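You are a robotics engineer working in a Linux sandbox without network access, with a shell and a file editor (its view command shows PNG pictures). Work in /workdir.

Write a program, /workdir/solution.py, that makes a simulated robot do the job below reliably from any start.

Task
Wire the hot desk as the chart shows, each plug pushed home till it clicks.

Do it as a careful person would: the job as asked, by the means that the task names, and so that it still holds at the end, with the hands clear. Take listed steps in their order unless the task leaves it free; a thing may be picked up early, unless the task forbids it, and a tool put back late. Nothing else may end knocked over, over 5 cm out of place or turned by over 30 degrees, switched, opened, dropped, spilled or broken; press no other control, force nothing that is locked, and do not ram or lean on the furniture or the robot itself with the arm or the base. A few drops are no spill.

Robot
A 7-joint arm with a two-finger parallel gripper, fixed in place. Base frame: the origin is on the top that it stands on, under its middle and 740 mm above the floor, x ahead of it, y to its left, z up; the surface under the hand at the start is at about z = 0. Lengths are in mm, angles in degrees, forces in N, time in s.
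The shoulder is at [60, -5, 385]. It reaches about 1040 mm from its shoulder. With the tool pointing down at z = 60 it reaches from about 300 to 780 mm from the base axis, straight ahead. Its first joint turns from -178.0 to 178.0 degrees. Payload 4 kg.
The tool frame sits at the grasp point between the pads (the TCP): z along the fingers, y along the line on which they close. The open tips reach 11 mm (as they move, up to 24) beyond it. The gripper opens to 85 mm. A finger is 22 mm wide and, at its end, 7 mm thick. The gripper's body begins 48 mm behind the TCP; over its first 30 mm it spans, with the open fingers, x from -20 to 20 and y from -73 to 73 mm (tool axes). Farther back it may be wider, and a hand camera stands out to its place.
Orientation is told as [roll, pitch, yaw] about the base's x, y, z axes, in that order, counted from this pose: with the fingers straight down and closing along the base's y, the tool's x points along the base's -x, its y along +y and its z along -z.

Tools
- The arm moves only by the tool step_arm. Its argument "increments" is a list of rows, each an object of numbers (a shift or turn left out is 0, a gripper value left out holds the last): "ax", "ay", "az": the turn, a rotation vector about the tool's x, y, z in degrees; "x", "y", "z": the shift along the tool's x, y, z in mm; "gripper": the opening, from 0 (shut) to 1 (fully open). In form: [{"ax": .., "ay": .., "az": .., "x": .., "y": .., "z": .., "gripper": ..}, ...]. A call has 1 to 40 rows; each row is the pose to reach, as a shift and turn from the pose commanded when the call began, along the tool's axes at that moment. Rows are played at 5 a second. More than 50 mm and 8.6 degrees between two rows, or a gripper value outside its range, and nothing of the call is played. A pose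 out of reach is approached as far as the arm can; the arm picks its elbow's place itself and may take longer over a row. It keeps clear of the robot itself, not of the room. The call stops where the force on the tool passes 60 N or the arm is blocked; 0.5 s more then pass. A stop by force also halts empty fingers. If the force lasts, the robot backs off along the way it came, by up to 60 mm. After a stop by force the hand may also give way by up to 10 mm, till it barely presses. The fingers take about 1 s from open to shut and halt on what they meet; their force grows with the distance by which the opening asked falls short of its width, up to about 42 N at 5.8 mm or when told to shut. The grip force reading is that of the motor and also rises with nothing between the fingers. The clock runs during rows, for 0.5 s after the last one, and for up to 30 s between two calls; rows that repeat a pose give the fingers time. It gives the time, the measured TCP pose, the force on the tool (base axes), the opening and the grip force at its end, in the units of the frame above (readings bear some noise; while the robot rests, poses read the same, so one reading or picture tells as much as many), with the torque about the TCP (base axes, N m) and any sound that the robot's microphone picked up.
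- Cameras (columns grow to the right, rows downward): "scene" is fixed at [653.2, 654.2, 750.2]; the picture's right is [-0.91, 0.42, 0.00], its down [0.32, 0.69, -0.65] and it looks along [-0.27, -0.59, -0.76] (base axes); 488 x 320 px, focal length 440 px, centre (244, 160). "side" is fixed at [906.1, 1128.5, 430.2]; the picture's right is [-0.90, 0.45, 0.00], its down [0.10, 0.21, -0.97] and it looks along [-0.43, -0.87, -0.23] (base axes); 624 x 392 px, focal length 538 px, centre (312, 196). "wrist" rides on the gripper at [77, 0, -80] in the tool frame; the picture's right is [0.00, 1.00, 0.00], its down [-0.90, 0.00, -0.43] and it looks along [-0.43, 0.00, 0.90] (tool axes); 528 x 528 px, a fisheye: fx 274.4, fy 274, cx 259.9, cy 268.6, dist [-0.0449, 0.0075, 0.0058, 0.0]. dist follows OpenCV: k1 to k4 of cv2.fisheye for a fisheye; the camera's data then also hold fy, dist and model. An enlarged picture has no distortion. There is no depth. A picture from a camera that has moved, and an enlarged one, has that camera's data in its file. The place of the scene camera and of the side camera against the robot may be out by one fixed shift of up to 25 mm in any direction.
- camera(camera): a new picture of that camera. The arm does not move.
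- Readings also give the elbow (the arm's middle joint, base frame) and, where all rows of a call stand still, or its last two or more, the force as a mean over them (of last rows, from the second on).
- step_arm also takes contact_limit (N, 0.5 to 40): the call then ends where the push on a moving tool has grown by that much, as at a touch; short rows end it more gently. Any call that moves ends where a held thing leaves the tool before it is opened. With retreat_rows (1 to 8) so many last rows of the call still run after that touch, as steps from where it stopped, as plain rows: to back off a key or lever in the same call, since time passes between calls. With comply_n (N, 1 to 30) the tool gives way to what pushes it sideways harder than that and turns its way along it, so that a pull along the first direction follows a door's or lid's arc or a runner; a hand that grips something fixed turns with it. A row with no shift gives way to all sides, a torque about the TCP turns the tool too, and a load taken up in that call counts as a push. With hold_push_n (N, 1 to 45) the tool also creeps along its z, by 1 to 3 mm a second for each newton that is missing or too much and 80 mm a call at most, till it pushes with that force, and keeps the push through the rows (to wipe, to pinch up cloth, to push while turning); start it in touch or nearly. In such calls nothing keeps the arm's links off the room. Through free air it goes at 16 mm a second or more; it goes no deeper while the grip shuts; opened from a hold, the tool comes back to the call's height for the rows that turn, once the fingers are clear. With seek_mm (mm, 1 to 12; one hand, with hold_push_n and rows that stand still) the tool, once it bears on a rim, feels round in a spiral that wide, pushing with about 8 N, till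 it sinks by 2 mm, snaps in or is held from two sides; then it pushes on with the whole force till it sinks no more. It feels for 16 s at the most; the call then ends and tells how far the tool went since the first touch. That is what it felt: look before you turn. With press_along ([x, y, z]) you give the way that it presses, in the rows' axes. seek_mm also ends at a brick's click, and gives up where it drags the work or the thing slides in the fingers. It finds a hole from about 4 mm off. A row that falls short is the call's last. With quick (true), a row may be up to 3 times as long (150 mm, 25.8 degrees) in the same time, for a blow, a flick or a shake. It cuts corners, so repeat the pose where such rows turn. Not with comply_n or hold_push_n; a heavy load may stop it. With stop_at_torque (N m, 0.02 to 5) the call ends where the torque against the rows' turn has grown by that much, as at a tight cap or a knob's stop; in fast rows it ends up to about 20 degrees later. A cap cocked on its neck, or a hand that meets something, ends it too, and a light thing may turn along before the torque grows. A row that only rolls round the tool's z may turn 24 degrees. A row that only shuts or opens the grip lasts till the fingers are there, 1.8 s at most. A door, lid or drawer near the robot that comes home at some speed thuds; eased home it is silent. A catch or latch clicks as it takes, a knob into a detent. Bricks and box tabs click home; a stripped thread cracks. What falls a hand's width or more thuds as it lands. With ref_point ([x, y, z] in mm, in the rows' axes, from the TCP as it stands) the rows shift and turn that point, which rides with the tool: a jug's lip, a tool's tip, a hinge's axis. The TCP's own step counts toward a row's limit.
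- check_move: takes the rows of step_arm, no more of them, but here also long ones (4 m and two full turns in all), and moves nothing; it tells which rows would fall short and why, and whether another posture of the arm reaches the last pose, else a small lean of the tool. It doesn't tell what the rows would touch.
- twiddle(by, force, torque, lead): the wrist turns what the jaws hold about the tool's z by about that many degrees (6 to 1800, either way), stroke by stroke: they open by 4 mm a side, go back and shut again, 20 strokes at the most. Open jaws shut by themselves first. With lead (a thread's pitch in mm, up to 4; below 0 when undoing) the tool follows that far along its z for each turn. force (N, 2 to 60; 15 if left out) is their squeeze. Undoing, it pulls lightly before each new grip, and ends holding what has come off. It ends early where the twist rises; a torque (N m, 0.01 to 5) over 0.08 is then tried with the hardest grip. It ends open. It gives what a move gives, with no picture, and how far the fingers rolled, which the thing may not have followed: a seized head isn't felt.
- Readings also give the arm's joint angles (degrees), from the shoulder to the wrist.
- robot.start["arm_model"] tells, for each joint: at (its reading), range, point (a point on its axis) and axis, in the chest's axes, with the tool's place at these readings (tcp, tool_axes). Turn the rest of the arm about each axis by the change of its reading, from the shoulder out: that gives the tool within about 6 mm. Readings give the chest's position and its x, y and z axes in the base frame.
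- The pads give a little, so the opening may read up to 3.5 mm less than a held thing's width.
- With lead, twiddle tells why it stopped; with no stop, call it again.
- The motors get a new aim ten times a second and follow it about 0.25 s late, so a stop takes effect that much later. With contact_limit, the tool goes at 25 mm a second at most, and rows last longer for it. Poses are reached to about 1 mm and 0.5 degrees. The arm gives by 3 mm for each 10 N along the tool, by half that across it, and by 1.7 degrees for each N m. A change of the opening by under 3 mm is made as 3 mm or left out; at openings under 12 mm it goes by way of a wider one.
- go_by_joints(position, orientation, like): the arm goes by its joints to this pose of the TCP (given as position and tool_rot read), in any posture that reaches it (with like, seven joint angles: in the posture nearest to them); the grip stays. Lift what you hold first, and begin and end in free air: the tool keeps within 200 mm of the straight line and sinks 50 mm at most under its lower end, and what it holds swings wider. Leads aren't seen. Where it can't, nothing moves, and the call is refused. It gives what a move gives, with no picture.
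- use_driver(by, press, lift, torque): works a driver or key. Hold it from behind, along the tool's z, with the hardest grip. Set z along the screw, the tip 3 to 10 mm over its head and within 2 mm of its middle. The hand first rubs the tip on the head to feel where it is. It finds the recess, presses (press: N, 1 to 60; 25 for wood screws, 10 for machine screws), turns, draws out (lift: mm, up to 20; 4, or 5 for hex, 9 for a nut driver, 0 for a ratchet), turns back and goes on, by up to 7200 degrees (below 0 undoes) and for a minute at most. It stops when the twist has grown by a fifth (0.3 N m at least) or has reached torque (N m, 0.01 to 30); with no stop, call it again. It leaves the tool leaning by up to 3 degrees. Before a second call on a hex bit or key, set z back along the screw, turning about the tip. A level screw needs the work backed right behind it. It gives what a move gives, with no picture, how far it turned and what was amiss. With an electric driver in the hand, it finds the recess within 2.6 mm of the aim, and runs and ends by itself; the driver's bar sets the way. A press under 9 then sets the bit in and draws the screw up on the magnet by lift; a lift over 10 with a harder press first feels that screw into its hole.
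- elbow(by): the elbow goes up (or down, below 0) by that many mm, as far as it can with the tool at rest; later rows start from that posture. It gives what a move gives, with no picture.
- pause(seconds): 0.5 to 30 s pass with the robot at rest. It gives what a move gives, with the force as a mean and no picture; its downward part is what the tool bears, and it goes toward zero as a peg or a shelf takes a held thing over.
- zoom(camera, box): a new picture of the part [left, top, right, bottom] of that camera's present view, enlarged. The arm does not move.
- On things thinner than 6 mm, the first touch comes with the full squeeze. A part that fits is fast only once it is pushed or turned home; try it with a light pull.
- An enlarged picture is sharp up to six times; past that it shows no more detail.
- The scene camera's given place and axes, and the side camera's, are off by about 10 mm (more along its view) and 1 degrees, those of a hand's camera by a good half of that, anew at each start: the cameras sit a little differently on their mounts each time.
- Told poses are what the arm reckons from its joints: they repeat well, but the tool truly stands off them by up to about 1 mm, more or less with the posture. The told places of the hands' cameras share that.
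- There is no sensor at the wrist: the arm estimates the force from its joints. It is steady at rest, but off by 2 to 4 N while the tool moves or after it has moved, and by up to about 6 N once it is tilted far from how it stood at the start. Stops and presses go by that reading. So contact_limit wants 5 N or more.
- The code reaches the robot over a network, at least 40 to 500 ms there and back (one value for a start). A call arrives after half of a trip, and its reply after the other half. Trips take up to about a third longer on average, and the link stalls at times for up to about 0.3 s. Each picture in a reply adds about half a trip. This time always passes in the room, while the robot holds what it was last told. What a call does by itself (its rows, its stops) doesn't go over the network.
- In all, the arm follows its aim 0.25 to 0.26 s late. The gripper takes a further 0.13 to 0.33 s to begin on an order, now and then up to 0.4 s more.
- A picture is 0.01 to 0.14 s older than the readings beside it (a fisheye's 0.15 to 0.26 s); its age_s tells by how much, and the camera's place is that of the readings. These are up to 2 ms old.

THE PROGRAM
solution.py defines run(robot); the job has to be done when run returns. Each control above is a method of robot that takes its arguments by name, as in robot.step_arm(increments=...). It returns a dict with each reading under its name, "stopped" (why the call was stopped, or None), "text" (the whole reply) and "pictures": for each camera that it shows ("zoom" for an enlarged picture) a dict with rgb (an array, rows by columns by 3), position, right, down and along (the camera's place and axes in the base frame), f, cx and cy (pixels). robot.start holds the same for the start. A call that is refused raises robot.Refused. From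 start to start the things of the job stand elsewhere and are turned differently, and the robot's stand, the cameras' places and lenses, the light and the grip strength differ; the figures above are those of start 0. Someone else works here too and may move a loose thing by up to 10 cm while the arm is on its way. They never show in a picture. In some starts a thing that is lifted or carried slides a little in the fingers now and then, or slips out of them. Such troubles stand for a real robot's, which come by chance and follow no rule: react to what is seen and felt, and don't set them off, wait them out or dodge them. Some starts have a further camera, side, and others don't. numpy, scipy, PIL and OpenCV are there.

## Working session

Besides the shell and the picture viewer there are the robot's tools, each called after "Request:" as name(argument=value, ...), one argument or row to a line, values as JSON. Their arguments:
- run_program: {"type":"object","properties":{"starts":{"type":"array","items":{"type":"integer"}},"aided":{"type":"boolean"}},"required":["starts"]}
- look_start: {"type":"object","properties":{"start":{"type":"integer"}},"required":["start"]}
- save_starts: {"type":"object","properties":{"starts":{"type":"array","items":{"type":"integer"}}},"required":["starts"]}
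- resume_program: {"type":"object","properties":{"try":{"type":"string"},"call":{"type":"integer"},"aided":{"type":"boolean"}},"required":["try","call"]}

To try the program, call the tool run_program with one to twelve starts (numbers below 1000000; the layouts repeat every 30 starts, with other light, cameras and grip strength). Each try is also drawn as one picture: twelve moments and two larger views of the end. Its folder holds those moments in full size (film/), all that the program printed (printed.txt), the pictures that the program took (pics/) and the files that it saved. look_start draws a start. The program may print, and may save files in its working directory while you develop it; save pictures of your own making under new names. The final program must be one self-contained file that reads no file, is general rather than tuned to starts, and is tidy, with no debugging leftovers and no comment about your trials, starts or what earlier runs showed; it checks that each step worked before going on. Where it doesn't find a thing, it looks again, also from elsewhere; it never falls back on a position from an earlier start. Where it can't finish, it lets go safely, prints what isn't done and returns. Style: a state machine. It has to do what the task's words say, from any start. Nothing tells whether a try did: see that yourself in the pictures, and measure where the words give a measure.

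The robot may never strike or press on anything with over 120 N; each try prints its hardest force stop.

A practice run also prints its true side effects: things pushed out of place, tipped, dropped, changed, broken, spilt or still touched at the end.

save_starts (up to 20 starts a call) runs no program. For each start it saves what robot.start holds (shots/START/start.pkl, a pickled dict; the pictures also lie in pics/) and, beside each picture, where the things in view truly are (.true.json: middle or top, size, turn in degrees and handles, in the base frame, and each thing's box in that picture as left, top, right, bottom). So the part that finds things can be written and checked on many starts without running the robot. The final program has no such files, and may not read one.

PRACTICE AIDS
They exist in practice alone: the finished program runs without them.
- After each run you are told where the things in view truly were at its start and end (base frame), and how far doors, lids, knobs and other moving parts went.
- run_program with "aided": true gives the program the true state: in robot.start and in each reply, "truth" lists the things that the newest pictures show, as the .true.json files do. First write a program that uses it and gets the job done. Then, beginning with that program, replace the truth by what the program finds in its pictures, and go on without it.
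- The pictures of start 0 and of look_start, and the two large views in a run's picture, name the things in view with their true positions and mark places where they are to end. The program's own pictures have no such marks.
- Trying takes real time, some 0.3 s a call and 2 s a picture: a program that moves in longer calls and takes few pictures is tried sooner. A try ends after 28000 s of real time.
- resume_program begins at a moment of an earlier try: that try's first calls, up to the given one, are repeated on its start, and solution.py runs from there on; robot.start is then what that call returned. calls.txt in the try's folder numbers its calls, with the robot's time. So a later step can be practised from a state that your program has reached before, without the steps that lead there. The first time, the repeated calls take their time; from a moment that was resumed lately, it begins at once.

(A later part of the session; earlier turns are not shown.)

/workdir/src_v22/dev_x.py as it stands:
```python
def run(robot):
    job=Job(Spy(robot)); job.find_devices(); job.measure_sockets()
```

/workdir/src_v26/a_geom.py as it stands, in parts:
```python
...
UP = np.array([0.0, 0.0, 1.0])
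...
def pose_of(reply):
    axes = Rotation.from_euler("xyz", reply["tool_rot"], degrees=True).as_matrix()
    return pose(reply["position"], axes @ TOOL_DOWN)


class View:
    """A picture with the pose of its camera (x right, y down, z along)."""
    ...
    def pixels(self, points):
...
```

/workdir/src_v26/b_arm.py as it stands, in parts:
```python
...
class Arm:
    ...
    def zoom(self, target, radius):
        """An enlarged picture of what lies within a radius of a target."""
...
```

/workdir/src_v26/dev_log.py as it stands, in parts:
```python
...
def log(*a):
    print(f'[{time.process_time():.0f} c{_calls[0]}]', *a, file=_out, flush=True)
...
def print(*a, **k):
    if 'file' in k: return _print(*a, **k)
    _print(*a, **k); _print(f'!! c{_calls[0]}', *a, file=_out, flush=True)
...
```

```bash
cd /workdir; ls runs/039_start252 | grep -v pkl; ls runs/039_start252/pics | head -5; ls runs/039_start252/pics | wc -l; cat lib.py; cat src/d_plugs.py
```

```text
calls.txt
film
film.png
log.txt
pics
printed.txt
solution.py
000_scene.json
000_scene.png
000_side.json
000_side.png
000_wrist.json
918
import glob,pickle,sys,json,time
src=''.join(open(f).read() for f in sorted(glob.glob('/workdir/src/[a-z]_*.py')))
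exec(compile(src,'ALL','exec'))
from PIL import Image
np.set_printoptions(precision=2,suppress=True,linewidth=200)
def mkview(d):
    v=View.__new__(View); v.__dict__.update(d); return v
def draw(view,T,colour,size=None):
    im=np.clip(view.rgb*(110/np.median(view.rgb)),0,255).astype(np.uint8); im=cv2.resize(im,None,fx=2,fy=2,interpolation=cv2.INTER_CUBIC)
    p,n,r,parts=outline(view,T,kind_of(colour)); m,s=outline_pixels(view,T,p,n,r)
    out,w=find_edges(view,None if T[2,3]>20 and colour in ('white','black') else CONTRAST[colour],m,n,s,parts,0.5)
    for a,b,c,o,ww in zip(m,n,s,out,w):
        t=b[::-1]*[1,-1]*c*0.6
        cv2.line(im,tuple(np.round((2*(a-t)-.5)*16).astype(int)),tuple(np.round((2*(a+t)-.5)*16).astype(int)),(0,255,0) if abs(o)<.3 and ww>.15 else (255,0,0),1,cv2.LINE_AA,4)
    c=2*view.pixels(T[:3,3]+T[:3,0]*2); h=int(min(2*s.mean()*30,520))
    c=np.clip(c,h,im.shape[0]-h).astype(int)
    return cv2.resize(im[c[1]-h:c[1]+h,c[0]-h:c[0]+h],(size or 400,)*2,interpolation=cv2.INTER_AREA)
def sheet(ims,cols,out):
    h=max(i.shape[0] for i in ims); w=max(i.shape[1] for i in ims)
    W=np.zeros((h*((len(ims)+cols-1)//cols),w*cols,3),np.uint8)
    for k,i in enumerate(ims): W[k//cols*h:k//cols*h+i.shape[0],k%cols*w:k%cols*w+i.shape[1]]=i
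    Image.fromarray(W).save(out)
def log(*a): print(*a)
def dump(*a): pass
class FakeRobot:
    class Refused(Exception): pass
    def __init__(s,st): s.start=pickle.load(open(f'/workdir/shots/{st}/start.pkl','rb'))
def mock(st,x,y,b):
    j=Job(FakeRobot(st)); j.row=frame((x,y,0),level(b),UP); j.room.furnish(j.row); j.desk=Desk(j.room,j.row)
    j.desk.maps={c:np.zeros((len(DESK_ACROSS),len(DESK_ALONG)),np.float32) for c in CHART}
    return j
def why(room,T,opening,desk=False):
    balls=hand_balls(opening); P=place_in(T,balls[:,:3]); out=[]
    for n,(A,m,h) in room.boxes.items():
        b=np.abs((P-m)@A)-h; d=np.linalg.norm(np.maximum(b,0),axis=1)+np.minimum(b.max(axis=1),0)-balls[:,3]
        out.append((round(d.min(),1),n,balls[d.argmin()].round().tolist()))
    return min(out)
def truth_plugs(st):
    T={}
    for f in glob.glob(f'/workdir/shots/{st}/pics/*.true.json'):
        for t in json.load(open(f))['things']:
            if 'plug' in t['name']: T[tuple(t['centre'])]=t
    return [Plug(t['name'].split()[0],frame(t['centre'],level(t['yaw']+90),UP)) for t in T.values()]
def load(f):
    name,row,picks,heeded,tries,home,standing,a,wide=pickle.load(open(f,'rb'))
    j=mock(0,row[0,3],row[1,3],bearing(row[:3,0]))
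    for p in home: j.desk.fill(p['socket'],p['colour'],p['pose'])
    return j
def snap(run,call):
    fs={int(f.split('/s')[-1][:-4]):f for f in glob.glob(f'/workdir/runs/{run}/s*.pkl')}
    return load(fs[max(k for k in fs if k<=call)])
def lay(j,c,x,y,h,roll=0):
    return Plug(c,resting(j.row@pose((x,y,6),turn([0,0,h])@turn([roll,0,0])),kind_of(c)))
def diag(d,p,step=2):
    import collections
    gr=d.grasps(p,False); print(' grasps',[round(float(np.degrees(np.arccos(-g.tool[2,2])))) for g,_ in gr])
    for goal in d.goals(p)[:1]:
      for grasp,way_in in gr[::step]:
        hold=held_pose(p.pose,grasp.tool); lead_in=way_in+chain([grasp.tool,p.lifted(grasp.tool)])
        opening=np.abs(hold[1,:3])@p.kind.body+RELEASE; to_tool=inverse(hold); room=d.room
        for end in d.ends(goal,p.kind,hold)[:2]:
            above=pose((*end[:2,3],CARRY_HEIGHT),end[:3,:3]); descent=[T@to_tool for T in between(above,end,30,10)]
            seated=shifted(descent[-1],-15*UP); tz=d.in_row(seated)[:3,2].round(1)
            if tz[1]<-.3: continue
            if room.hand_clearance(seated,opening,False)<-6 or body_height(seated)<14: print('  ',tz,'seat'); continue
            if room.hand_clearance(descent,opening,False).min()<0: print('  ',tz,'descent clr'); continue
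            c,q=joint_path(descent,room)
            if q is None: print('  ',tz,'descent ik'); continue
            c0,q0=joint_path(lead_in,room); r=collections.Counter(); start=lead_in[-1]@hold
            if q0 is None: print('  ',tz,'lead in'); continue
            for pen,plugs in carry_ways(start,above,hold[1,:3],[-o*room.row[:3,1] for o in (130,60,210)]):
                an=d.anchor(p.colour)
                if an is not None:
                    taut=np.linalg.norm([T[:3,3]-an for T in [start]+plugs],axis=1)
                    if taut.max()>max(CORD_REACH,taut[0]+10): r['taut']+=1; continue
                tools=[T@to_tool for T in plugs]; free=room.hand_clearance(tools,16.)
                if np.any(free<np.minimum(6+5*np.arange(len(tools)),18)): r['free']+=1; continue
                if any(not np.isfinite(postures(T,room)[1]).any() for T in tools): r['ik']+=1; continue
                r['ok' if joint_path(lead_in+tools+descent,room)[1] is not None else 'cont' if joint_path(tools,room)[1] is None else 'join']+=1
            print('  ',tz,dict(r),q0[-1].round(),q[0].round())
# ------------------------------------------------------------------ finding the plugs
# A plug's frame sits in the middle of its body: x towards the tip, y across, z through it.

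# The mix of red, green and blue that rises most from the surroundings to each colour.
CONTRAST = {"blue": (-1.0, 0.0, 1.0), "yellow": (1.0, 0.0, -1.2),
            "white": (0.33, 0.34, 0.33), "black": (-0.33, -0.34, -0.33)}
HEADINGS = np.arange(0, 360, 7.5)
SPAN = np.arange(-55.0, 55.1, 0.5)
BODY, NOSE, BOOT = range(3)


def likeness_maps(rgb, per_mm, valid):
    """For each colour of lead, how much each pixel of a plan view of the desk is like it."""
    shade = np.log(cv2.GaussianBlur(rgb, (0, 0), 0.5 * per_mm) + 5)
    shade = shade - np.median(shade[valid], axis=0)
    tint = shade[..., 0] - shade[..., 2]
    plain = valid & (np.abs(tint) < 0.25)
    grey = shade.mean(axis=2)
    step = max(1, round(3 * per_mm))
    ground = ndimage.median_filter(np.where(plain, grey, 0)[::step, ::step], 15, mode="reflect")
    grey = grey - cv2.resize(ground, grey.shape[::-1], interpolation=cv2.INTER_LINEAR)

    def ramp(value, low, high):
        return (np.clip((value - low) / (high - low), 0, 1) * valid).astype(np.float32)

    colourless = 1 - ramp(np.abs(tint), 0.25, 0.5)
    return {"blue": ramp(-tint, 0.3, 0.8), "yellow": ramp(tint, 0.4, 1.0),
            "white": ramp(grey, 0.06, 0.24) * colourless,
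            "black": ramp(-grey, 0.4, 0.8) * colourless}


@lru_cache(maxsize=None)
def plug_filters(kind):
    """For each heading, two filters (1 mm pixels): for a plug's body and for what is round it."""
    x, y = np.meshgrid(np.arange(-32, 33), np.arange(-32, 33))
    c, s = np.cos(np.radians(HEADINGS))[:, None], np.sin(np.radians(HEADINGS))[:, None]
    along, across = c * x.ravel() + s * y.ravel(), np.abs(c * y.ravel() - s * x.ravel())
    end, side = kind.body[0] / 2, kind.body[1] / 2

    def zone(back, front, inner, outer):
        depth = np.min([along - back, front - along, across - inner, outer - across], axis=0)
        weights = np.clip(0.5 + depth, 0, 1)
        return (weights / weights.sum(axis=1, keepdims=True)).astype(np.float32).T

    boot, ahead = zone(-end - 15, -end - 1, -1, 2), zone(end + 3, end + 15, -1, side)
    flanks = zone(-end, end, side + 2, side + 5) + zone(-end - 14, -end - 3, 6, side + 3)
    return zone(-end + 1, end - 1, -1, side - 0.7), 0.3 * (boot - flanks - ahead)


def spot_plugs(likeness, kind):
    """Plug-shaped patches in a 1 mm likeness map: (score, column, row, heading), best first."""
    solid = (cv2.blur(likeness, (9, 9)) > 0.6) & (cv2.blur(likeness, (45, 45)) < 0.5)
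    spots = 2 * np.argwhere(solid[::2, ::2])[:4000]
    patches = sliding_window_view(np.pad(likeness, 32), (65, 65))[tuple(spots.T)]
    body, around = (patches.reshape(len(spots), 65 * 65) @ bank for bank in plug_filters(kind))
    scores = 0.7 * body + around
    found = []
    for i in np.argsort(-scores.max(axis=1)):
        (y, x), k = spots[i], scores[i].argmax()
        if scores[i, k] > 0.6 and all(np.hypot(x - X, y - Y) > 18 for _, X, Y, _ in found):
            found.append((scores[i, k], x, y, HEADINGS[k]))
    return found


def spot_cord(likeness):
    """Straight stretches of cord in a 1 mm likeness map: (score, column, row, heading)."""
    x, y = np.meshgrid(np.arange(-20, 21), np.arange(-20, 21))
    headings, scores = HEADINGS[:len(HEADINGS) // 2], []
    for c, s, _ in map(level, headings):
        along, across = np.abs(c * x + s * y), np.abs(c * y - s * x)
        core, flanks = (along < 15) & (across < 1.6), (along < 15) & (np.abs(across - 9) < 4)
        scores.append(cv2.filter2D(likeness, -1, core / core.sum() - 2 * flanks / flanks.sum()))
    best = np.max(scores, axis=0)
    peaks = np.argwhere((best == ndimage.maximum_filter(best, 21)) & (best > 0.5))
    return [(best[y, x], x, y, headings[np.argmax([score[y, x] for score in scores])])
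            for y, x in peaks]


def clutter_round(maps, colour, column, row, heading):
    """How much of the room that the fingers need round a plug is taken by other leads."""
    width = kind_of(colour).body[1]
    spots = lattice(pose((column, row, 0), turn([0, 0, heading])),
                    np.arange(-14.0, 15), np.arange(-width / 2 - 12, width / 2 + 13))
    others = np.max([likeness for name, likeness in maps.items() if name != colour], axis=0)
    return ndimage.map_coordinates(others, [spots[..., 1], spots[..., 0]], order=1).mean()


def free_widths(maps, kind):
    """The free width left and right of a plug: up to any cord, and up to any thick thing.

    The maps cover SPAN by SPAN, in the plug's frame.  Black close beside it is its shadow.
    """
    step = SPAN[1] - SPAN[0]
    side = kind.body[1] / 2
    maps = {**maps, "black": maps["black"] * (np.abs(SPAN) > side + 5)[:, None]}

    def opened(mm):
        disc = cv2.getStructuringElement(cv2.MORPH_ELLIPSE, (int(mm / step) | 1,) * 2)
        return np.max([cv2.morphologyEx(m, cv2.MORPH_OPEN, disc) for m in maps.values()], axis=0) > 0.6

    def widths(taken, back, front):
        beside = taken[:, (SPAN > back) & (SPAN < front)].any(axis=1)
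        return [(sign * SPAN[beside & (sign * SPAN > side + 2)] - side).min(initial=20.0)
                for sign in (1, -1)]

    return widths(opened(2.5), -11, 4), widths(opened(8), -18, 9)


@lru_cache(maxsize=None)
def plug_parts(kind):
    """The body, the nose and the boot, each as balls (middles, radius) whose hull it is."""
    (length, width, thickness), r = kind.body, kind.rounding
    end = length / 2

    def block(xs, y, z):
        return np.array(list(product(xs, (-y, y), (-z, z))))

    def ring(x, radius):
        return [(x, *radius * level(angle)[:2]) for angle in range(0, 360, 15)]

    body = block((r - end, end - r), width / 2 - r, thickness / 2 - r), r
    tip, y, z = end + kind.nose[0], kind.nose[1] / 2, kind.nose[2] / 2
    if y == z:
        nose = np.array(ring(end, y) + ring(tip - kind.chamfer, y))
    else:
        inset = kind.chamfer / 2
        nose = np.vstack([block((end, tip - kind.chamfer), y, z), block((tip,), y - inset, z - inset)])
    boot = np.array(ring(-end, BOOT_RADII[0]) + ring(-end - BOOT_LENGTH, BOOT_RADII[1]))
    return body, (nose, 0.0), (boot, 0.0)


def outline(view, T, kind):
    """Short stretches of a plug's outline: their middles, normals, radii and parts."""
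    parts = plug_parts(kind)
    scale = view.focal[0] / np.linalg.norm(T[:3, 3] - view.eye)
    pixels = [view.pixels(place_in(T, points)).astype(np.float32) for points, _ in parts]
    hulls = [cv2.convexHull(uv, returnPoints=False)[:, 0] for uv in pixels]
    end = kind.body[0] / 2
    from_front = place_in(inverse(T), view.eye)[0] > end
    covers = {BODY: (NOSE, BOOT) if from_front else (BOOT,), NOSE: (BODY,), BOOT: (BODY,)}
    stretches = []

    def add(part, point, normal):
        radius = parts[part][1]
        spot = tuple(map(float, view.pixels(place_in(T, point)) + radius * scale * normal))
        if all(cv2.pointPolygonTest(pixels[k][hulls[k]], spot, True) < -(parts[k][1] + 0.9) * scale
               for k in covers[part]):
            stretches.append((*point, *normal, radius, part))

    for part, ((points, _), uv, hull) in enumerate(zip(parts, pixels, hulls)):
        sides = uv[np.roll(hull, -1)] - uv[hull]
        normals = unit(sides)[:, ::-1] * [1, -1]
        for k, (a, b) in enumerate(zip(points[hull], points[np.roll(hull, -1)])):
            count = int(np.linalg.norm(sides[k]) / scale / 2.6)
            for t in (np.arange(count) + 0.5) / max(count, 1):
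                if part == NOSE and from_front and a[0] == b[0] == end:
                    stretches.append((*a + t * (b - a), *-normals[k], 0.0, BODY))
                elif part != BOOT or a[0] != b[0]:
                    add(part, a + t * (b - a), normals[k])
            if part == BODY and normals[k] @ normals[k - 1] < 0.85:
                for t in (0.1, 0.5, 0.9):
                    add(part, a, unit(t * normals[k] + (1 - t) * normals[k - 1]))
    stretches = np.array(stretches)
    return stretches[:, :3], stretches[:, 3:5], stretches[:, 5], stretches[:, 6].astype(int)


def outline_pixels(view, T, points, normals, radii):
    """Where stretches of the outline show, and the picture's scale there in pixels per mm."""
    points = place_in(T, points)
    scale = view.focal[0] / ((points - view.eye) @ view.pose[:3, 2])
    return view.pixels(points) + (radii * scale)[:, None] * normals, scale


def find_edges(view, contrast, middles, normals, scale, parts, reach):
    """The likeliest edge across each stretch: how far out it lies (mm), and how strong it is.

    With no contrast given, the plug may be lighter or darker than what is behind it.
    """
    step = 0.1
    out = np.arange(-reach - 0.8, reach + 0.85, step)
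    aside = np.linspace(-0.8, 0.8, 7)
    tangents = normals[:, ::-1] * [1, -1]
    offsets = (out[None, :, None, None] * normals[:, None, None]
               + aside[None, None, :, None] * tangents[:, None, None])
    uv = (middles[:, None, None] + scale[:, None, None, None] * offsets - 0.5).astype(np.float32)
    uv = uv.reshape(len(middles), -1, 2)
    rgb = cv2.remap(view.rgb.astype(np.float32), uv[..., 0], uv[..., 1], cv2.INTER_LINEAR,
                    borderMode=cv2.BORDER_REPLICATE)
    rgb = rgb.reshape(len(middles), len(out), len(aside), 3).mean(axis=2)
    slope = -ndimage.gaussian_filter1d(rgb, 2.0, axis=1, order=1) / step
    either = np.abs(slope.mean(axis=2))
    slope = either if contrast is None else np.where(parts[:, None] == NOSE, either, slope @ contrast)
    peak = (slope >= np.roll(slope, 1, axis=1)) & (slope > np.roll(slope, -1, axis=1))
    merit = slope * (peak & (np.abs(out) <= reach)) * np.exp(-0.7 * (out / reach) ** 2)
    index = np.clip(merit.argmax(axis=1), 1, len(out) - 2)
    a, b, c = (slope[np.arange(len(index)), index + k] for k in (-1, 0, 1))
    fine = np.clip(0.5 * (a - c) / np.minimum(a - 2 * b + c, -1e-6), -1, 1)
    strength = np.where(merit.max(axis=1) > 0, b, 0) / (rgb.mean(axis=(1, 2)) + 10)
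    return out[index] + step * fine, np.clip((strength - 0.06) / 0.2, 0, 1)


def resting(T, kind):
    """A plug's pose, let down until it touches the desk."""
    lowest = min(place_in(T, points)[:, 2].min() - radius for points, radius in plug_parts(kind))
    return shifted(T, -lowest * UP)


def fit_plug(views, colour, guess, spread, reach=3.0, mouth=None, on_desk=False):
    """Fit a plug's outline to the edges in pictures: its pose, and the share that fits.

    The spread tells how far the guess may be out, along and about the plug's axes.  The
    pictures may be out by a percent in scale, and all but the last by a small shift.
    A plug in a socket turns about the socket's mouth, and what lies under that is hidden.
    """
    kind = kind_of(colour)
    floor = -np.inf if mouth is None else mouth[2]
    pivot = pose((0 if mouth is None else place_in(inverse(guess), mouth)[0], 0, 0))
    prior = np.diag(1 / np.square([*spread, 1.0, *[0.3] * (2 * len(views) - 2)]))
    x = np.zeros(len(prior))
    contrast = None if guess[2, 3] > 20 and colour in ("white", "black") else CONTRAST[colour]

    def moved(x):
        T = guess @ pivot @ pose(x[:3], turn(x[3:6])) @ inverse(pivot)
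        return resting(T, kind) if on_desk else T

    def shown(x, T, k, stretches):
        points, normals, radii = stretches
        middles, scale = outline_pixels(views[k], T, points * (1 + x[6] / 100), normals, radii)
        return middles + scale[:, None] * np.r_[x, 0, 0][7 + 2 * k:9 + 2 * k], scale

    def misses(x):
        T, result = moved(x), []
        for k, (stretches, found, _) in enumerate(edges):
            middles, scale = shown(x, T, k, stretches)
            result.append(((found - middles) * stretches[1]).sum(axis=1) / scale)
        return np.concatenate(result)

    for width in (reach, reach, reach / 2, 1.0, 0.7, 0.5):
        T, edges = moved(x), []
        for k, view in enumerate(views):
            stretches = outline(view, T, kind)
            above = place_in(T, stretches[0])[:, 2] > floor
            points, normals, radii, parts = (values[above] for values in stretches)
            middles, scale = shown(x, T, k, (points, normals, radii))
            out, weight = find_edges(view, contrast, middles, normals, scale, parts, width)
            weight = weight * view.shows(place_in(T, points), 8) * np.where(parts == BOOT, 0.5, 1)
            edges.append(((points, normals, radii), middles + (out * scale)[:, None] * normals, weight))
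        weights, blur = np.concatenate([edge[-1] for edge in edges]), width / 5
        for _ in range(4):
            miss = misses(x)
            slopes = np.array([(misses(x + d) - miss) / 0.05 for d in 0.05 * np.eye(len(x))]).T
            trust = weights / (1 + (miss / blur) ** 2) / blur ** 2
            x = x - np.linalg.solve(slopes.T * trust @ slopes + prior,
                                    slopes.T * trust @ miss + prior @ x)
    return moved(x), float(np.mean((np.abs(misses(x)) < 0.3) & (weights > 0.15)))


def best_fit(fits, tolerance):
    """The first of the fits that is about as good as the best."""
    best = max(share for _, share in fits)
    return next(fit for fit in fits if fit[1] >= best - tolerance)


def fit_lying(views, colour, guess):
    """Fit a plug on or near the desk; it may be rolled, and its cord may tilt it or lift it."""
    kind, spread = kind_of(colour), (3, 3, 4, 15, 10, 5)
    guesses = [resting(guess @ pose((along, 0, 0), turn([roll, 0, 0])), kind)
               for roll in (0, 30, -30, 60, -60, 90) for along in (0, -7)]
    guesses += [shifted(guess @ pose(axes=turn([0, 25, 0])), up * UP) for up in (6, 14)]
    T, share = best_fit([fit_plug(views, colour, T, spread, 4.0) for T in guesses], 0.03)
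    over_desk = T[2, 3] - resting(T, kind)[2, 3]
    rests = fit_plug(views, colour, T, spread, 3.0, on_desk=True)
    return rests if over_desk < 2 else best_fit([rests, (T, share)], 0.03)


def fit_standing(views, colour, guess, mouth, leans):
    """Fit a plug in a socket; it may have risen, and may lean by about one of these angles."""
    upright = frame(mouth, -UP, guess[:3, 2])
    height = np.linalg.norm(guess[:3, 3] - mouth)
    tilts = {(0, *tilt) for lean in leans for tilt in ((lean, 0), (0, lean))}
    guesses = [upright @ pose(axes=turn(tilt)) @ pose((-height - up, 0, 0))
               for tilt in sorted(tilts, key=np.linalg.norm) for up in (0, 3, 6)]
    spread = (3, 0.6, 0.4, 30 if PORTS[CHART[colour][0]].kind == "barrel" else 4, 3, 3)
    return best_fit([fit_plug(views, colour, T, spread, 2.5, mouth) for T in guesses], 0.06)


def held_rolls(kind, hold, opening):
    """How a held plug may have rolled to keep the fingers so far apart: (angle, its spread)."""
    width, thickness = kind.body[1:]
    corner = bearing((width, thickness))
    slack = np.degrees(np.arccos(min(1, opening / np.hypot(width, thickness))))
    states = [(angle, 0.5) for angle, size in ((0, width), (90, thickness))
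              if abs(opening - size) < 0.9]
    states += [(angle, 6) for angle in (corner - slack, corner + slack) if 5 < angle < 85]
    rolls = {(wrap(bearing(hold[1, 1:3]) - sign * angle - half).round(3), spread)
             for angle, spread in states for sign in (1, -1) for half in (0, 180)}
    rolls = sorted(rolls, key=lambda roll: abs(roll[0]))
    return [roll for roll in rolls if abs(roll[0]) < abs(rolls[0][0]) + 40]


def fit_held(view, colour, hold, opening):
    """How far a held plug has slid along and rolled about its axis, and the share that fits."""
    expected = view.hand @ hold
    fits = []
    for roll, spread in held_rolls(kind_of(colour), hold, opening) or [(0, 0.5)]:
        for slid in sorted(range(-18, 19, 3), key=abs):
            guess = expected @ pose((slid, 0, 0), turn([roll, 0, 0]))
            T, share = fit_plug([view], colour, guess, (3, 0.6, 0.6, spread, 4, 3), 2.0)
            change = inverse(expected) @ T
            fits.append(((change[0, 3], bearing(change[1:3, 1])), share))
    (slid, roll), share = best_fit(fits, 0.12)
    return slid, roll, share
```

View /workdir/runs/039_start252/film.png

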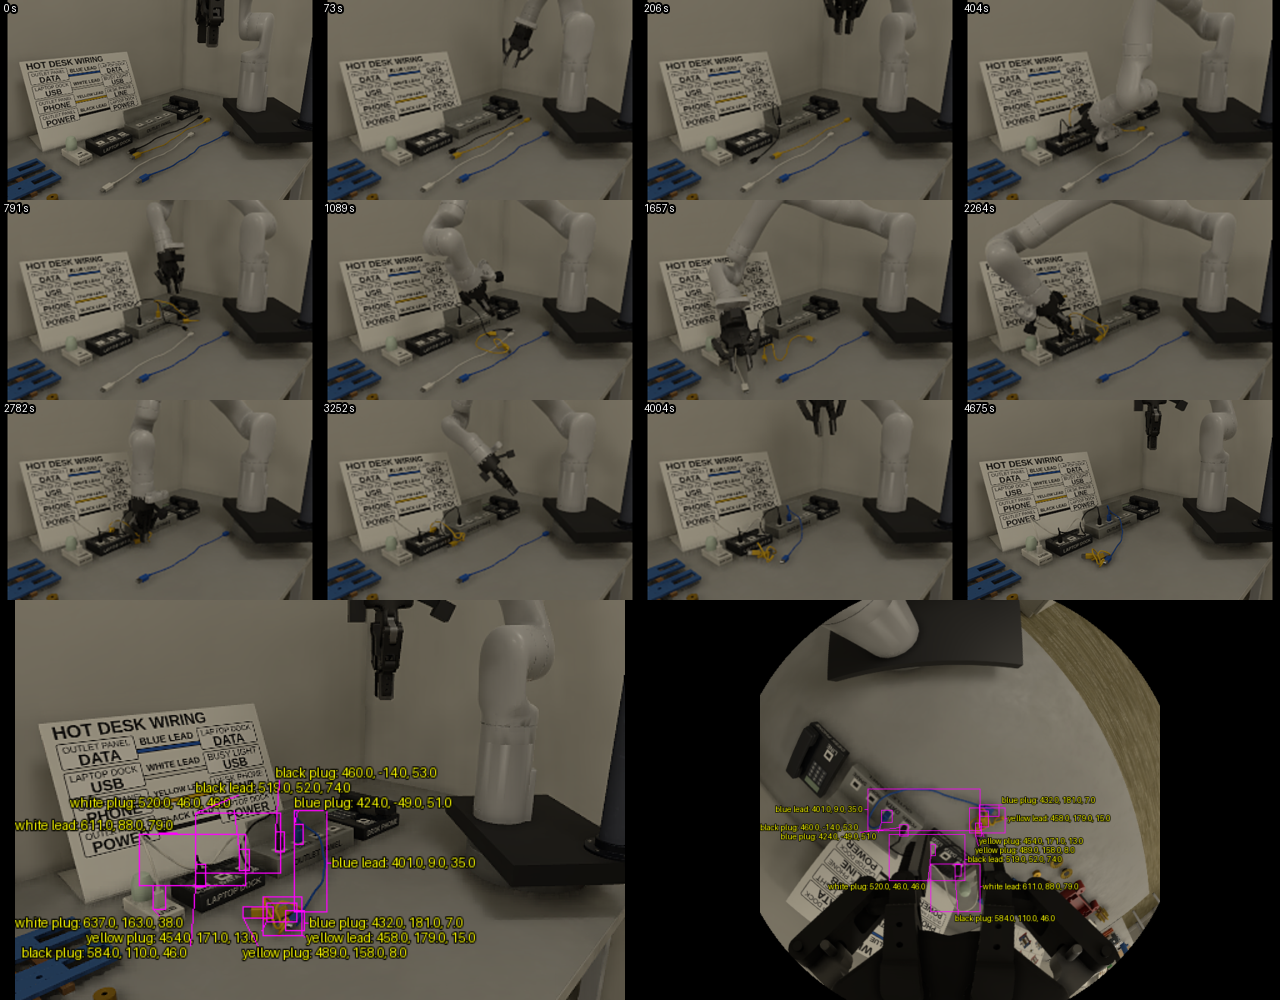

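```bash
cd /workdir; cat src/e_plan.py; sed -n 1,60p src/c_sockets.py
```

```text
# ------------------------------------------------------------------ planning a pick and a carry

CORD_REACH = 330.0    # how far a plug may go from the socket that holds its other end
CORD_SPAN = 295.0     # how far from that socket it lies when the cord has drawn it along
CARRY_HEIGHT = 125.0
RELEASE = 14.0        # how much wider the fingers go to let go
FINGER_ROOM = 10.5    # the free width that a finger needs beside a plug
HOVER = 1.5           # the gap between a plug's tip and the socket before the push

# Where a plug is to go: the poses that will do, the socket (None for a place on the desk),
# and whether the plug is to stay there.
Goal = namedtuple("Goal", "poses socket final")
# A way to take a plug: the tool's pose, and the finger gap to come with.
Grasp = namedtuple("Grasp", "tool opening")
# One pick and carry: the postures lead from above the cords to just before the grasp.
# With no goal, the lead is to be hoisted and laid out anew.
Plan = namedtuple("Plan", "grasp postures goal")


def rolled(T, angle):
    return T @ pose(axes=turn([angle, 0, 0]))


def grip_pose(angle, below):
    """The tool's pose in a plug's frame.

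    The fingers slant forward by the angle from the -z axis, and their lower corner lies so far
    below the plug's axis.  The nose stays free, and the camera looks down on it.
    """
    c, s, _ = level(angle)
    axes = np.column_stack([(c, 0, s), (0, -1, 0), (s, 0, -c)])
    corner = np.array([10 - 2 * FINGER_HALF * c, 0, -below])
    return pose(corner - axes @ (-FINGER_HALF, 0, FINGER_TIP), axes)


def upright_face(T):
    """A plug's pose, rolled so that its uppermost face is z; and whether that is a narrow one."""
    quarter = max(range(4), key=lambda k: rolled(T, 90 * k)[2, 2])
    return rolled(T, 90 * quarter), quarter % 2 == 1


def lying_grasps(T, kind, space, any_way):
    """Ways to take a lying plug, best first; those for any way only serve to move it.

    The space is the free width on its left and right: up to any cord, and up to any thick thing.
    """
    face, narrow = upright_face(T)
    width, height = kind.body[:0:-1] if narrow else kind.body[1:]
    roll = np.degrees(np.arctan2(face[2, 1], face[2, 2]))
    askew = roll - (np.clip(roll, -10, 10) if abs(roll) > 5 else 0)
    face = rolled(face, -askew)
    width = (width, height, 0) @ level(abs(askew))
    below = min(face[2, 3], height / 2 + 3) - 1.5
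    deep = min(space[0]) > FINGER_ROOM
    left, right = np.clip(np.array(space[0 if deep else 1]) - 8.5, 2.5, 7.0)
    ways = [(angle, 0, 0, 0) for angle in (55, 60, 48, 42, 35, 28)]
    if any_way:
        ways = sorted(product((5, 25, 42, 55), (0, 14, -14, 28, -28), (0, 12, -12, 24, -24), (0, 180)),
                      key=lambda way: way[0] / 60 + abs(way[1]) / 14 + abs(way[2]) / 10)
    for angle, swing, lean, flip in ways:
        opening = width + left + right + 26 * level(abs(swing))[1] + height * level(abs(lean))[1]
        aside = pose((0, (left - right) / 2, 0), turn([0, 0, swing + flip]) @ turn([lean, 0, 0]))
        tool = face @ aside @ grip_pose(angle, below)
        tips = place_in(tool, hand_balls(opening)[:, :3])[:, 2].min()
        least = 1.5 if deep or lean else min(6.0, height - 5.5)
        yield Grasp(shifted(tool, max(0.0, least - tips) * UP), opening)


def standing_grasps(T, kind):
    """Ways to take a plug that stands in a socket."""
    for angle, quarter in product((60, 75, 90, 50), range(4)):
        c, s, _ = level(angle)
        grip = pose((-1, 0, 0)) @ grip_pose(angle, FINGER_HALF * s + 6 * c)
        yield Grasp(rolled(T, 90 * quarter) @ grip, kind.body[1 + quarter % 2] + 16)


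def held_pose(plug, tool):
    """The pose that a plug takes in the tool's frame once the fingers have squared it."""
    T = inverse(tool) @ plug
    axes = T[:3, :3]
    across = max((sign * axes[:, k] for sign in (-1, 1) for k in (1, 2)), key=lambda v: v[1])
    axis = np.cross(across, (0, 1, 0))
    return pose(T[:3, 3] * (1, 0, 1), Rotation.from_rotvec(
        axis / max(np.linalg.norm(axis), 1e-9) * np.arccos(min(across[1], 1))).as_matrix() @ axes)


def carry_ways(start, end, closing, detours):
    """Runs of plug poses from start to end, each with a penalty.

    The plug swings round the vertical on its way to a detour, and tips over before or after.
    The closing axis of the fingers is given in the plug's frame.
    """
    short = wrap(bearing(end[:3, :3] @ closing) - bearing(start[:3, :3] @ closing))
    for swing, penalty in ((short, 0), (short - np.copysign(360, short), 6)):
        tipping = turn_vector((turn([0, 0, swing]) @ start[:3, :3]).T @ end[:3, :3])
        tips = (0.3, 0.6, 0.0) if abs(swing) < 150 else (0.0, 0.3)
        for out, tip, height in product(detours, tips, (end[2, 3], end[2, 3] + 70)):
            def key(place, z, swung, tipped):
                return np.array([*place[:2], z, swung, tipped])

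            a, b = start[:3, 3], end[:3, 3]
            keys = [key(a, a[2], 0, 0), key(a, max(a[2], height - 30), 0, 0.8 * tip),
                    key(b + out, height, 1, tip), key(b, b[2], 1, 1)]
            units = np.array([35, 35, 35, 12 / max(abs(swing), 1), 12 / max(np.linalg.norm(tipping), 1)])
            steps = np.vstack([np.linspace(p, q, 2 + int(np.abs((q - p) / units).max()))[1:]
                               for p, q in zip(keys, keys[1:])])
            yield penalty, [pose(k[:3], turn([0, 0, k[3] * swing]) @ start[:3, :3] @ turn(k[4] * tipping))
                            for k in steps]


def plan_carry(room, lead_in, hold, opening, end, anchor, joints=None):
    """The postures for taking a held plug from the last tool pose of lead_in to above its end.

    There the fingers need room for this opening.
    Returns (cost, postures of lead_in, postures of the carry), or None.
    """
    to_tool = inverse(hold)
    to_socket = end[2, 0] < -0.95
    detours = [-out * room.row[:3, 1] for out in ((130, 60, 210) if to_socket else (0, 60))]
    start = lead_in[-1] @ hold
    above = pose((*end[:2, 3], CARRY_HEIGHT if to_socket else end[2, 3] + 50), end[:3, :3])
    descent = [T @ to_tool for T in between(above, end, 30, 10)]
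    seated = shifted(descent[-1], -15 * UP)
    if to_socket and (room.hand_clearance(seated, opening, False) < -6 or body_height(seated) < 14):
        return None
    if (room.hand_clearance(descent, opening, False).min() < 0
            or joint_path(descent, room)[1] is None or joint_path(lead_in, room, joints)[1] is None):
        return None
    best = None
    for penalty, plugs in carry_ways(start, above, hold[1, :3], detours):
        if best and best[0] < 0.6 * len(plugs) + penalty:
            break
        if anchor is not None:
            taut = np.linalg.norm([T[:3, 3] - anchor for T in [start] + plugs], axis=1)
            if taut.max() > max(CORD_REACH, taut[0] + 10):
                continue
        tools = [T @ to_tool for T in plugs]
        free = room.hand_clearance(tools, 16.0)
        if np.any(free < np.minimum(6 + 5 * np.arange(len(tools)), 18)):
            continue
        cost, path = joint_path(lead_in + tools + descent, room, joints)
        if path is not None and (best is None or cost + penalty < best[0]):
            best = (cost + penalty, path[:len(lead_in)], path[len(lead_in):-len(descent)])
    return best

# ------------------------------------------------------------------ finding the sockets

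def clear_of_hand(view, points):
    """Which points show in the part of the hand camera's field that the fingers leave free."""
    ray = unit((points - view.eye) @ view.hand[:3, :3])
    return view.shows(points) & (ray[..., 0] > -0.52 * np.hypot(ray[..., 0], ray[..., 2]))


def plate_likeness(rgb):
    """How much each pixel of a 2 mm plan view looks like a dark hole in a bright plate."""
    grey = np.log(rgb.min(axis=2) + 12)

    def ring(radius):
        angles = np.arange(12) * np.pi / 6
        return np.sort([ndimage.shift(grey, (radius * np.sin(a), radius * np.cos(a)), order=1,
                                      mode="nearest") for a in angles], axis=0)

    plate, device = ring(4.5), ring(9.0)
    return np.clip(np.minimum(plate[1] - grey, plate.mean(axis=0) - device[7]), 0, 0.3)


def find_row(views):
    """The likeliest frame of the row of sockets in overview pictures, and its score (0 to 1)."""
    xs, ys = np.arange(100.0, 1050, 2), np.arange(-450.0, 750, 2)
    points = lattice(pose((0, 0, 35)), xs, ys)
    likeness = np.max([plate_likeness(view.colours(points)) * clear_of_hand(view, points)
                       for view in views], axis=0)
    likeness = cv2.GaussianBlur(ndimage.grey_dilation(likeness, size=3), (0, 0), 1.0)
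    peaks = np.argwhere((likeness == ndimage.maximum_filter(likeness, 5)) & (likeness > 0.05))
    along = np.array([port.along for port in PORTS.values()]) / 2
    angles = np.radians(np.arange(0, 360, 0.5))[:, None]
    best = (0.0, None)
    for (y, x), anchor in product(peaks, along[[2, 5]]):
        X, Y = x + np.cos(angles) * (along - anchor), y + np.sin(angles) * (along - anchor)
        scores = ndimage.map_coordinates(likeness, [Y, X], order=1)[:, 1:].mean(axis=1) / 0.3
        i = scores.argmax()
        if scores[i] > best[0]:
            origin = (xs[0] + 2 * X[i, 0], ys[0] + 2 * Y[i, 0], 0)
            best = (scores[i], frame(origin, level(np.degrees(angles[i, 0])), UP))
    return best


def socket_pattern(name, per_mm):
    """What a socket looks like from above: a dark hole in a bright plate."""
    kind = PORTS[name].kind
    half = np.array(PLATE) / 2 + 2
    x, y = np.meshgrid(*[np.arange(-round(h * per_mm), round(h * per_mm) + 1) / per_mm
                         for h in half])

    def inside(size):
        return np.minimum(size[0] / 2 - np.abs(x), size[1] / 2 - np.abs(y))

    hole = HOLES[kind][0] / 2 - np.hypot(x, y) if kind == "barrel" else inside(HOLES[kind])
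    device = {"light": 0.92, "panel": 0.55}.get(name.split()[0], 0.15)
    shade = device + (1 - device) * np.clip(0.5 + inside(PLATE) / 0.5, 0, 1)
    return (shade - 0.9 * np.clip(0.5 + hole / 0.9, 0, 1)).astype(np.float32)


def find_socket(view, name, near, search):
    """Where a socket's middle shows in the plane of the pose near, or None."""
```

```bash
cd /workdir; cat > an9.py <<'E'
import glob,re,sys
for r in sorted(glob.glob('runs/03[479]_*')+glob.glob('runs/028_*')):
    L=open(r+'/log.txt').read().split('\n')
    state=None; ev=[]; cur=''; last=0; goal=''
    for l in L:
        m=re.search(r'c(\d+)\]? ',l)
        if m: last=int(m[1])
        m=re.search(r'\] > (\w+)',l)
        if m: state=m[1]
        m=re.search(r'  inspect (\w+) (\w+ [A-Z]+)?',l)
        if m: cur=m[1]+('@'+m[2] if m[2] else '')
        m=re.search(r"  plan (\('([^']*)'|\(None|HOIST)",l)
        if m: goal=m[2] or m[1]
        if 'heard' in l and 'pop' in l and not ('@' in cur and state=='take'): ev.append(f'c{last} POP[{state} {cur}>{goal}]')
        m=re.search(r'has come loose from (.*)\.',l)
        if m: ev.append('='+m[1])
    st=int(r.split('start')[1])
    if ev: print(r[5:],st%30,last,' '.join(ev))
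E
python3 an9.py
```

```text
028_start162 12 913 c226 POP[release yellow@dock DATA>phone LINE] =panel PHONE =phone LINE
028_start164 14 1473 =panel POWER =dock DATA
034_start200 20 1745 c644 POP[carry yellow>panel PHONE] =dock POWER =panel PHONE
034_start203 23 2904 =panel POWER c1154 POP[survey yellow>panel PHONE] =panel POWER c1282 POP[survey black>(None] =panel DATA =dock DATA =dock POWER
034_start208 28 900 c681 POP[release white>dock USB] c683 POP[verify white>dock USB] =dock POWER
037_start222 12 1226 =panel DATA
037_start224 14 857 =panel POWER
037_start233 23 745 =panel DATA
037_start234 24 1306 c548 POP[carry yellow>(None] =phone LINE
039_start241 1 1556 =light USB c1435 POP[put_back white@light USB>light USB]
039_start245 5 2075 c1182 POP[release blue>panel DATA] =panel POWER c1622 POP[release black>panel POWER] =panel DATA
039_start252 12 2416 c246 POP[carry yellow@dock DATA>panel PHONE] =dock POWER c393 POP[survey yellow@dock DATA>phone LINE] =phone LINE c482 POP[carry yellow>(None] =panel PHONE
```

```bash
cd /workdir; sed -n 236,250p runs/039_start252/calls.txt | cut -c1-260; cat src/dev_x.py; cat res.sh; cat build.sh; grep -n -A22 'c1165\]' runs/039_start245/log.txt | head -40 | cut -c1-170; sed -n 1172,1186p runs/039_start245/calls.txt | cut -c1-200
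```

```text
236 438.5 s step_arm
237 439.5 s step_arm
238 440.5 s step_arm
239 441.7 s pause
240 441.8 s zoom
241 444.5 s step_arm
242 447.3 s step_arm
243 449.9 s step_arm
244 451.1 s pause
245 451.2 s zoom
246 455.3 s go_by_joints
247 457.0 s go_by_joints
248 459.5 s step_arm
249 460.7 s pause
250 460.8 s zoom
def bare_arm(robot):
    arm = Arm.__new__(Arm); arm.robot = robot; arm.sounds = []; arm.trail = []; arm.room = Room(); arm.note(robot.start); return arm
def run(robot):
    arm = bare_arm(robot)
    print(arm.opening, arm.pose)
    p0 = arm.pose
    arm.move(backed(arm.pose, 0, 45), contact_limit=25)
    print(arm.stopped, arm.sounds, arm.opening, (arm.pose - p0)[:3, 3], arm.force)
    robot.camera(camera='wrist')
#!/bin/bash
# res.sh RUN CALL
cd /workdir; echo "RESUME = '/workdir/runs/$1/s$2.pkl'" > /tmp/res.py; ./build.sh /tmp/res.py
#!/bin/bash
cd /workdir
if [ "$1" = final ]; then cat src/[a-z]_*.py | grep -v '# DEV$' > solution.py; else cat src/[a-z]_*.py src/dev_log.py $1 > solution.py; fi
python3 -m py_compile solution.py && wc -l solution.py
1172 2421.4 s step_arm
1173 2423.8 s step_arm
1174 2426.2 s step_arm
1175 2428.6 s step_arm
1176 2431.2 s step_arm
1177 2434.2 s step_arm
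1178 2435.9 s go_by_joints
1179 2437.0 s go_by_joints
1180 2439.8 s go_by_joints
1181 2440.8 s go_by_joints
1182 2442.2 s pause
1183 2442.5 s zoom
1184 2443.1 s zoom
1185 2443.7 s zoom
1186 2444.3 s zoom
```

```bash
cd /workdir; grep -E 'c11(6[5-9]|7[0-9]|8[0-9]|9[0-9])\]' runs/039_start245/log.txt | cut -c1-170; head -3 runs/039_start245/calls.txt; echo; grep -E 'c(16[12][0-9])\]' runs/039_start245/log.txt | cut -c1-170;  sed -n 1615,1626p runs/039_start245/calls.txt
```

```text
[201 c1168] > insert
[201 c1171]   hold 14.8 0.7 0.3 0 
[201 c1173]   light panel DATA 4.4 [-0.02 -0.39]
[201 c1174] > push_home
[201 c1176]   push panel DATA 22 0 13.5 ['snap'] [ 0.23 -0.29]
[201 c1179] > release
[201 c1179]   eased [-3.16 -4.45  6.66] 13.5
[201 c1180]   eased, open [-0.49 -2.28  0.38] 13.2
[201 c1182]    heard pop go_by_joints
[201 c1183] > survey
[201 c1183] > verify
[202 c1187]   seen light USB 0 1.0 0.2
[202 c1188]   seen dock POWER None 0.83 0.5
[202 c1189]   seen dock DATA None 0.85 0.4
[202 c1190]   seen dock USB None 0.98 0.6
[202 c1194]   seen panel POWER 0 0.17 1.8
[203 c1197]   seen panel POWER -0.5 0.18 1.5
1 1.5 s step_arm
2 4.1 s step_arm
3 8.5 s go_by_joints

[312 c1612]   hold 12.0 0.88 0.2 0 
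[312 c1614]   light panel POWER 6.4 [-2.15  0.04]
[312 c1615] > push_home
[312 c1619] > release
[312 c1619]   eased [-1.56 -2.54  6.5 ] 11.9
[312 c1620]   eased, open [ 0.24 -0.66  0.18] 11.9
[312 c1621]   withdraw off [-2.29  3.24 -4.19] None [ 0.4  0.1 -4.2]
[312 c1622]    heard pop go_by_joints
[312 c1622] > survey
[312 c1622] > verify
[312 c1626]   seen light USB 0 0.97 -0.2
[312 c1627]   seen dock DATA None 0.98 1.4
1615 3310.4 s step_arm
1616 3313.1 s step_arm
1617 3316.1 s step_arm
1618 3318.5 s go_by_joints
1619 3320.8 s go_by_joints
1620 3321.9 s go_by_joints
1621 3323.3 s pause
1622 3323.6 s zoom
1623 3324.2 s zoom
1624 3325.7 s go_by_joints
1625 3327.1 s go_by_joints
1626 3328.5 s pause
```

```bash
cd /workdir; cat > src/dev_x.py <<'E'
def run(robot):
    for cam in ('scene', 'side'):
        try:
            p = robot.camera(camera=cam)['pictures'][cam]
        except Exception as e:
            print(e); continue
        v = View(p); T = pose_of(robot.start)
        c = v.pixels(T[:3, 3] + 50 * UP); h = 60
        robot.zoom(camera=cam, box=[float(c[0] - h * 1.3), float(c[1] - h), float(c[0] + h * 1.3), float(c[1] + h)])
    robot.camera(camera='wrist')
E
./build.sh src/dev_x.py
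```

```text
2315 solution.py
```

Request:
resume_program(
  try="039_start252",
  call=242,
)

```text
start 252: the program ran to its end; ended at 448 s after 5 calls; force stops 0; side effects: yellow lead a is still touched; black lead is still touched; picture: runs/040_start252/film.png
truly, at the start (base frame, mm): blue lead middle [293.0, 143.0, 3.0]; blue plug middle [443.0, 279.0, 7.0], turned -48.0 degrees; blue plug middle [143.0, 7.0, 7.0], turned 132.0 degrees; white lead middle [403.0, 158.0, 2.0]; white plug middle [534.0, 310.0, 5.0], turned -41.0 degrees; white plug middle [273.0, 5.0, 5.0], turned 139.0 degrees; yellow lead middle [324.0, 10.0, 3.0]; yellow plug middle [467.0, 154.0, 7.0], turned -45.0 degrees; yellow plug middle [181.0, -133.0, 7.0], turned 135.0 degrees; black lead middle [343.0, -23.0, 3.0]; black plug middle [480.0, 122.0, 6.0], turned -43.0 degrees; black plug middle [205.0, -169.0, 6.0], turned 137.0 degrees
truly, at the end (base frame, mm): blue lead middle [293.0, 143.0, 3.0]; blue plug middle [443.0, 279.0, 7.0], turned -48.0 degrees; blue plug middle [143.0, 7.0, 7.0], turned 132.0 degrees; white lead middle [403.0, 158.0, 2.0]; white plug middle [534.0, 310.0, 5.0], turned -41.0 degrees; white plug middle [273.0, 5.0, 5.0], turned 139.0 degrees; yellow lead middle [463.0, 5.0, 73.0]; yellow plug middle [552.0, 78.0, 49.0], turned 45.0 degrees; yellow plug middle [300.0, -47.0, 7.0], turned 117.0 degrees; black lead middle [520.0, 16.0, 68.0]; black plug middle [583.0, 110.0, 46.0], turned -130.0 degrees; black plug middle [460.0, -14.0, 53.0], turned 45.0 degrees; wiring chart middle [651.0, -83.0, 140.0], turned -142.0 degrees; thumb nut middle [658.0, 353.0, 7.0], turned 45.0 degrees; plate rest middle [778.0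, 290.0, 5.0], turned -135.0 degrees; axle plate middle [746.0, 322.0, 14.0], turned -45.0 degrees
```

```bash
cd /workdir; ls runs/040_start252/pics; cat > sh3.py <<'E'
import sys,glob,numpy as np
from PIL import Image
fs=sys.argv[2:]; H=int(sys.argv[1])
ims=[Image.open(f).convert('RGB') for f in fs]
ims=[i.resize((int(i.width*H/i.height),H),Image.LANCZOS) for i in ims]
a=np.hstack([np.clip(np.asarray(i)*(110/np.median(np.asarray(i)[np.asarray(i).sum(2)>10])),0,255).astype(np.uint8) for i in ims])
Image.fromarray(a).save('v/c.png')
E
python3 sh3.py 420 $(ls runs/040_start252/pics/*zoom*.png | tail -2) $(ls runs/040_start252/pics/*wrist*.png | tail -1)
```

```text
285_scene.json
285_scene.png
286_zoom.json
286_zoom.png
287_side.json
287_side.png
288_zoom.json
288_zoom.png
289_wrist.json
289_wrist.png
```

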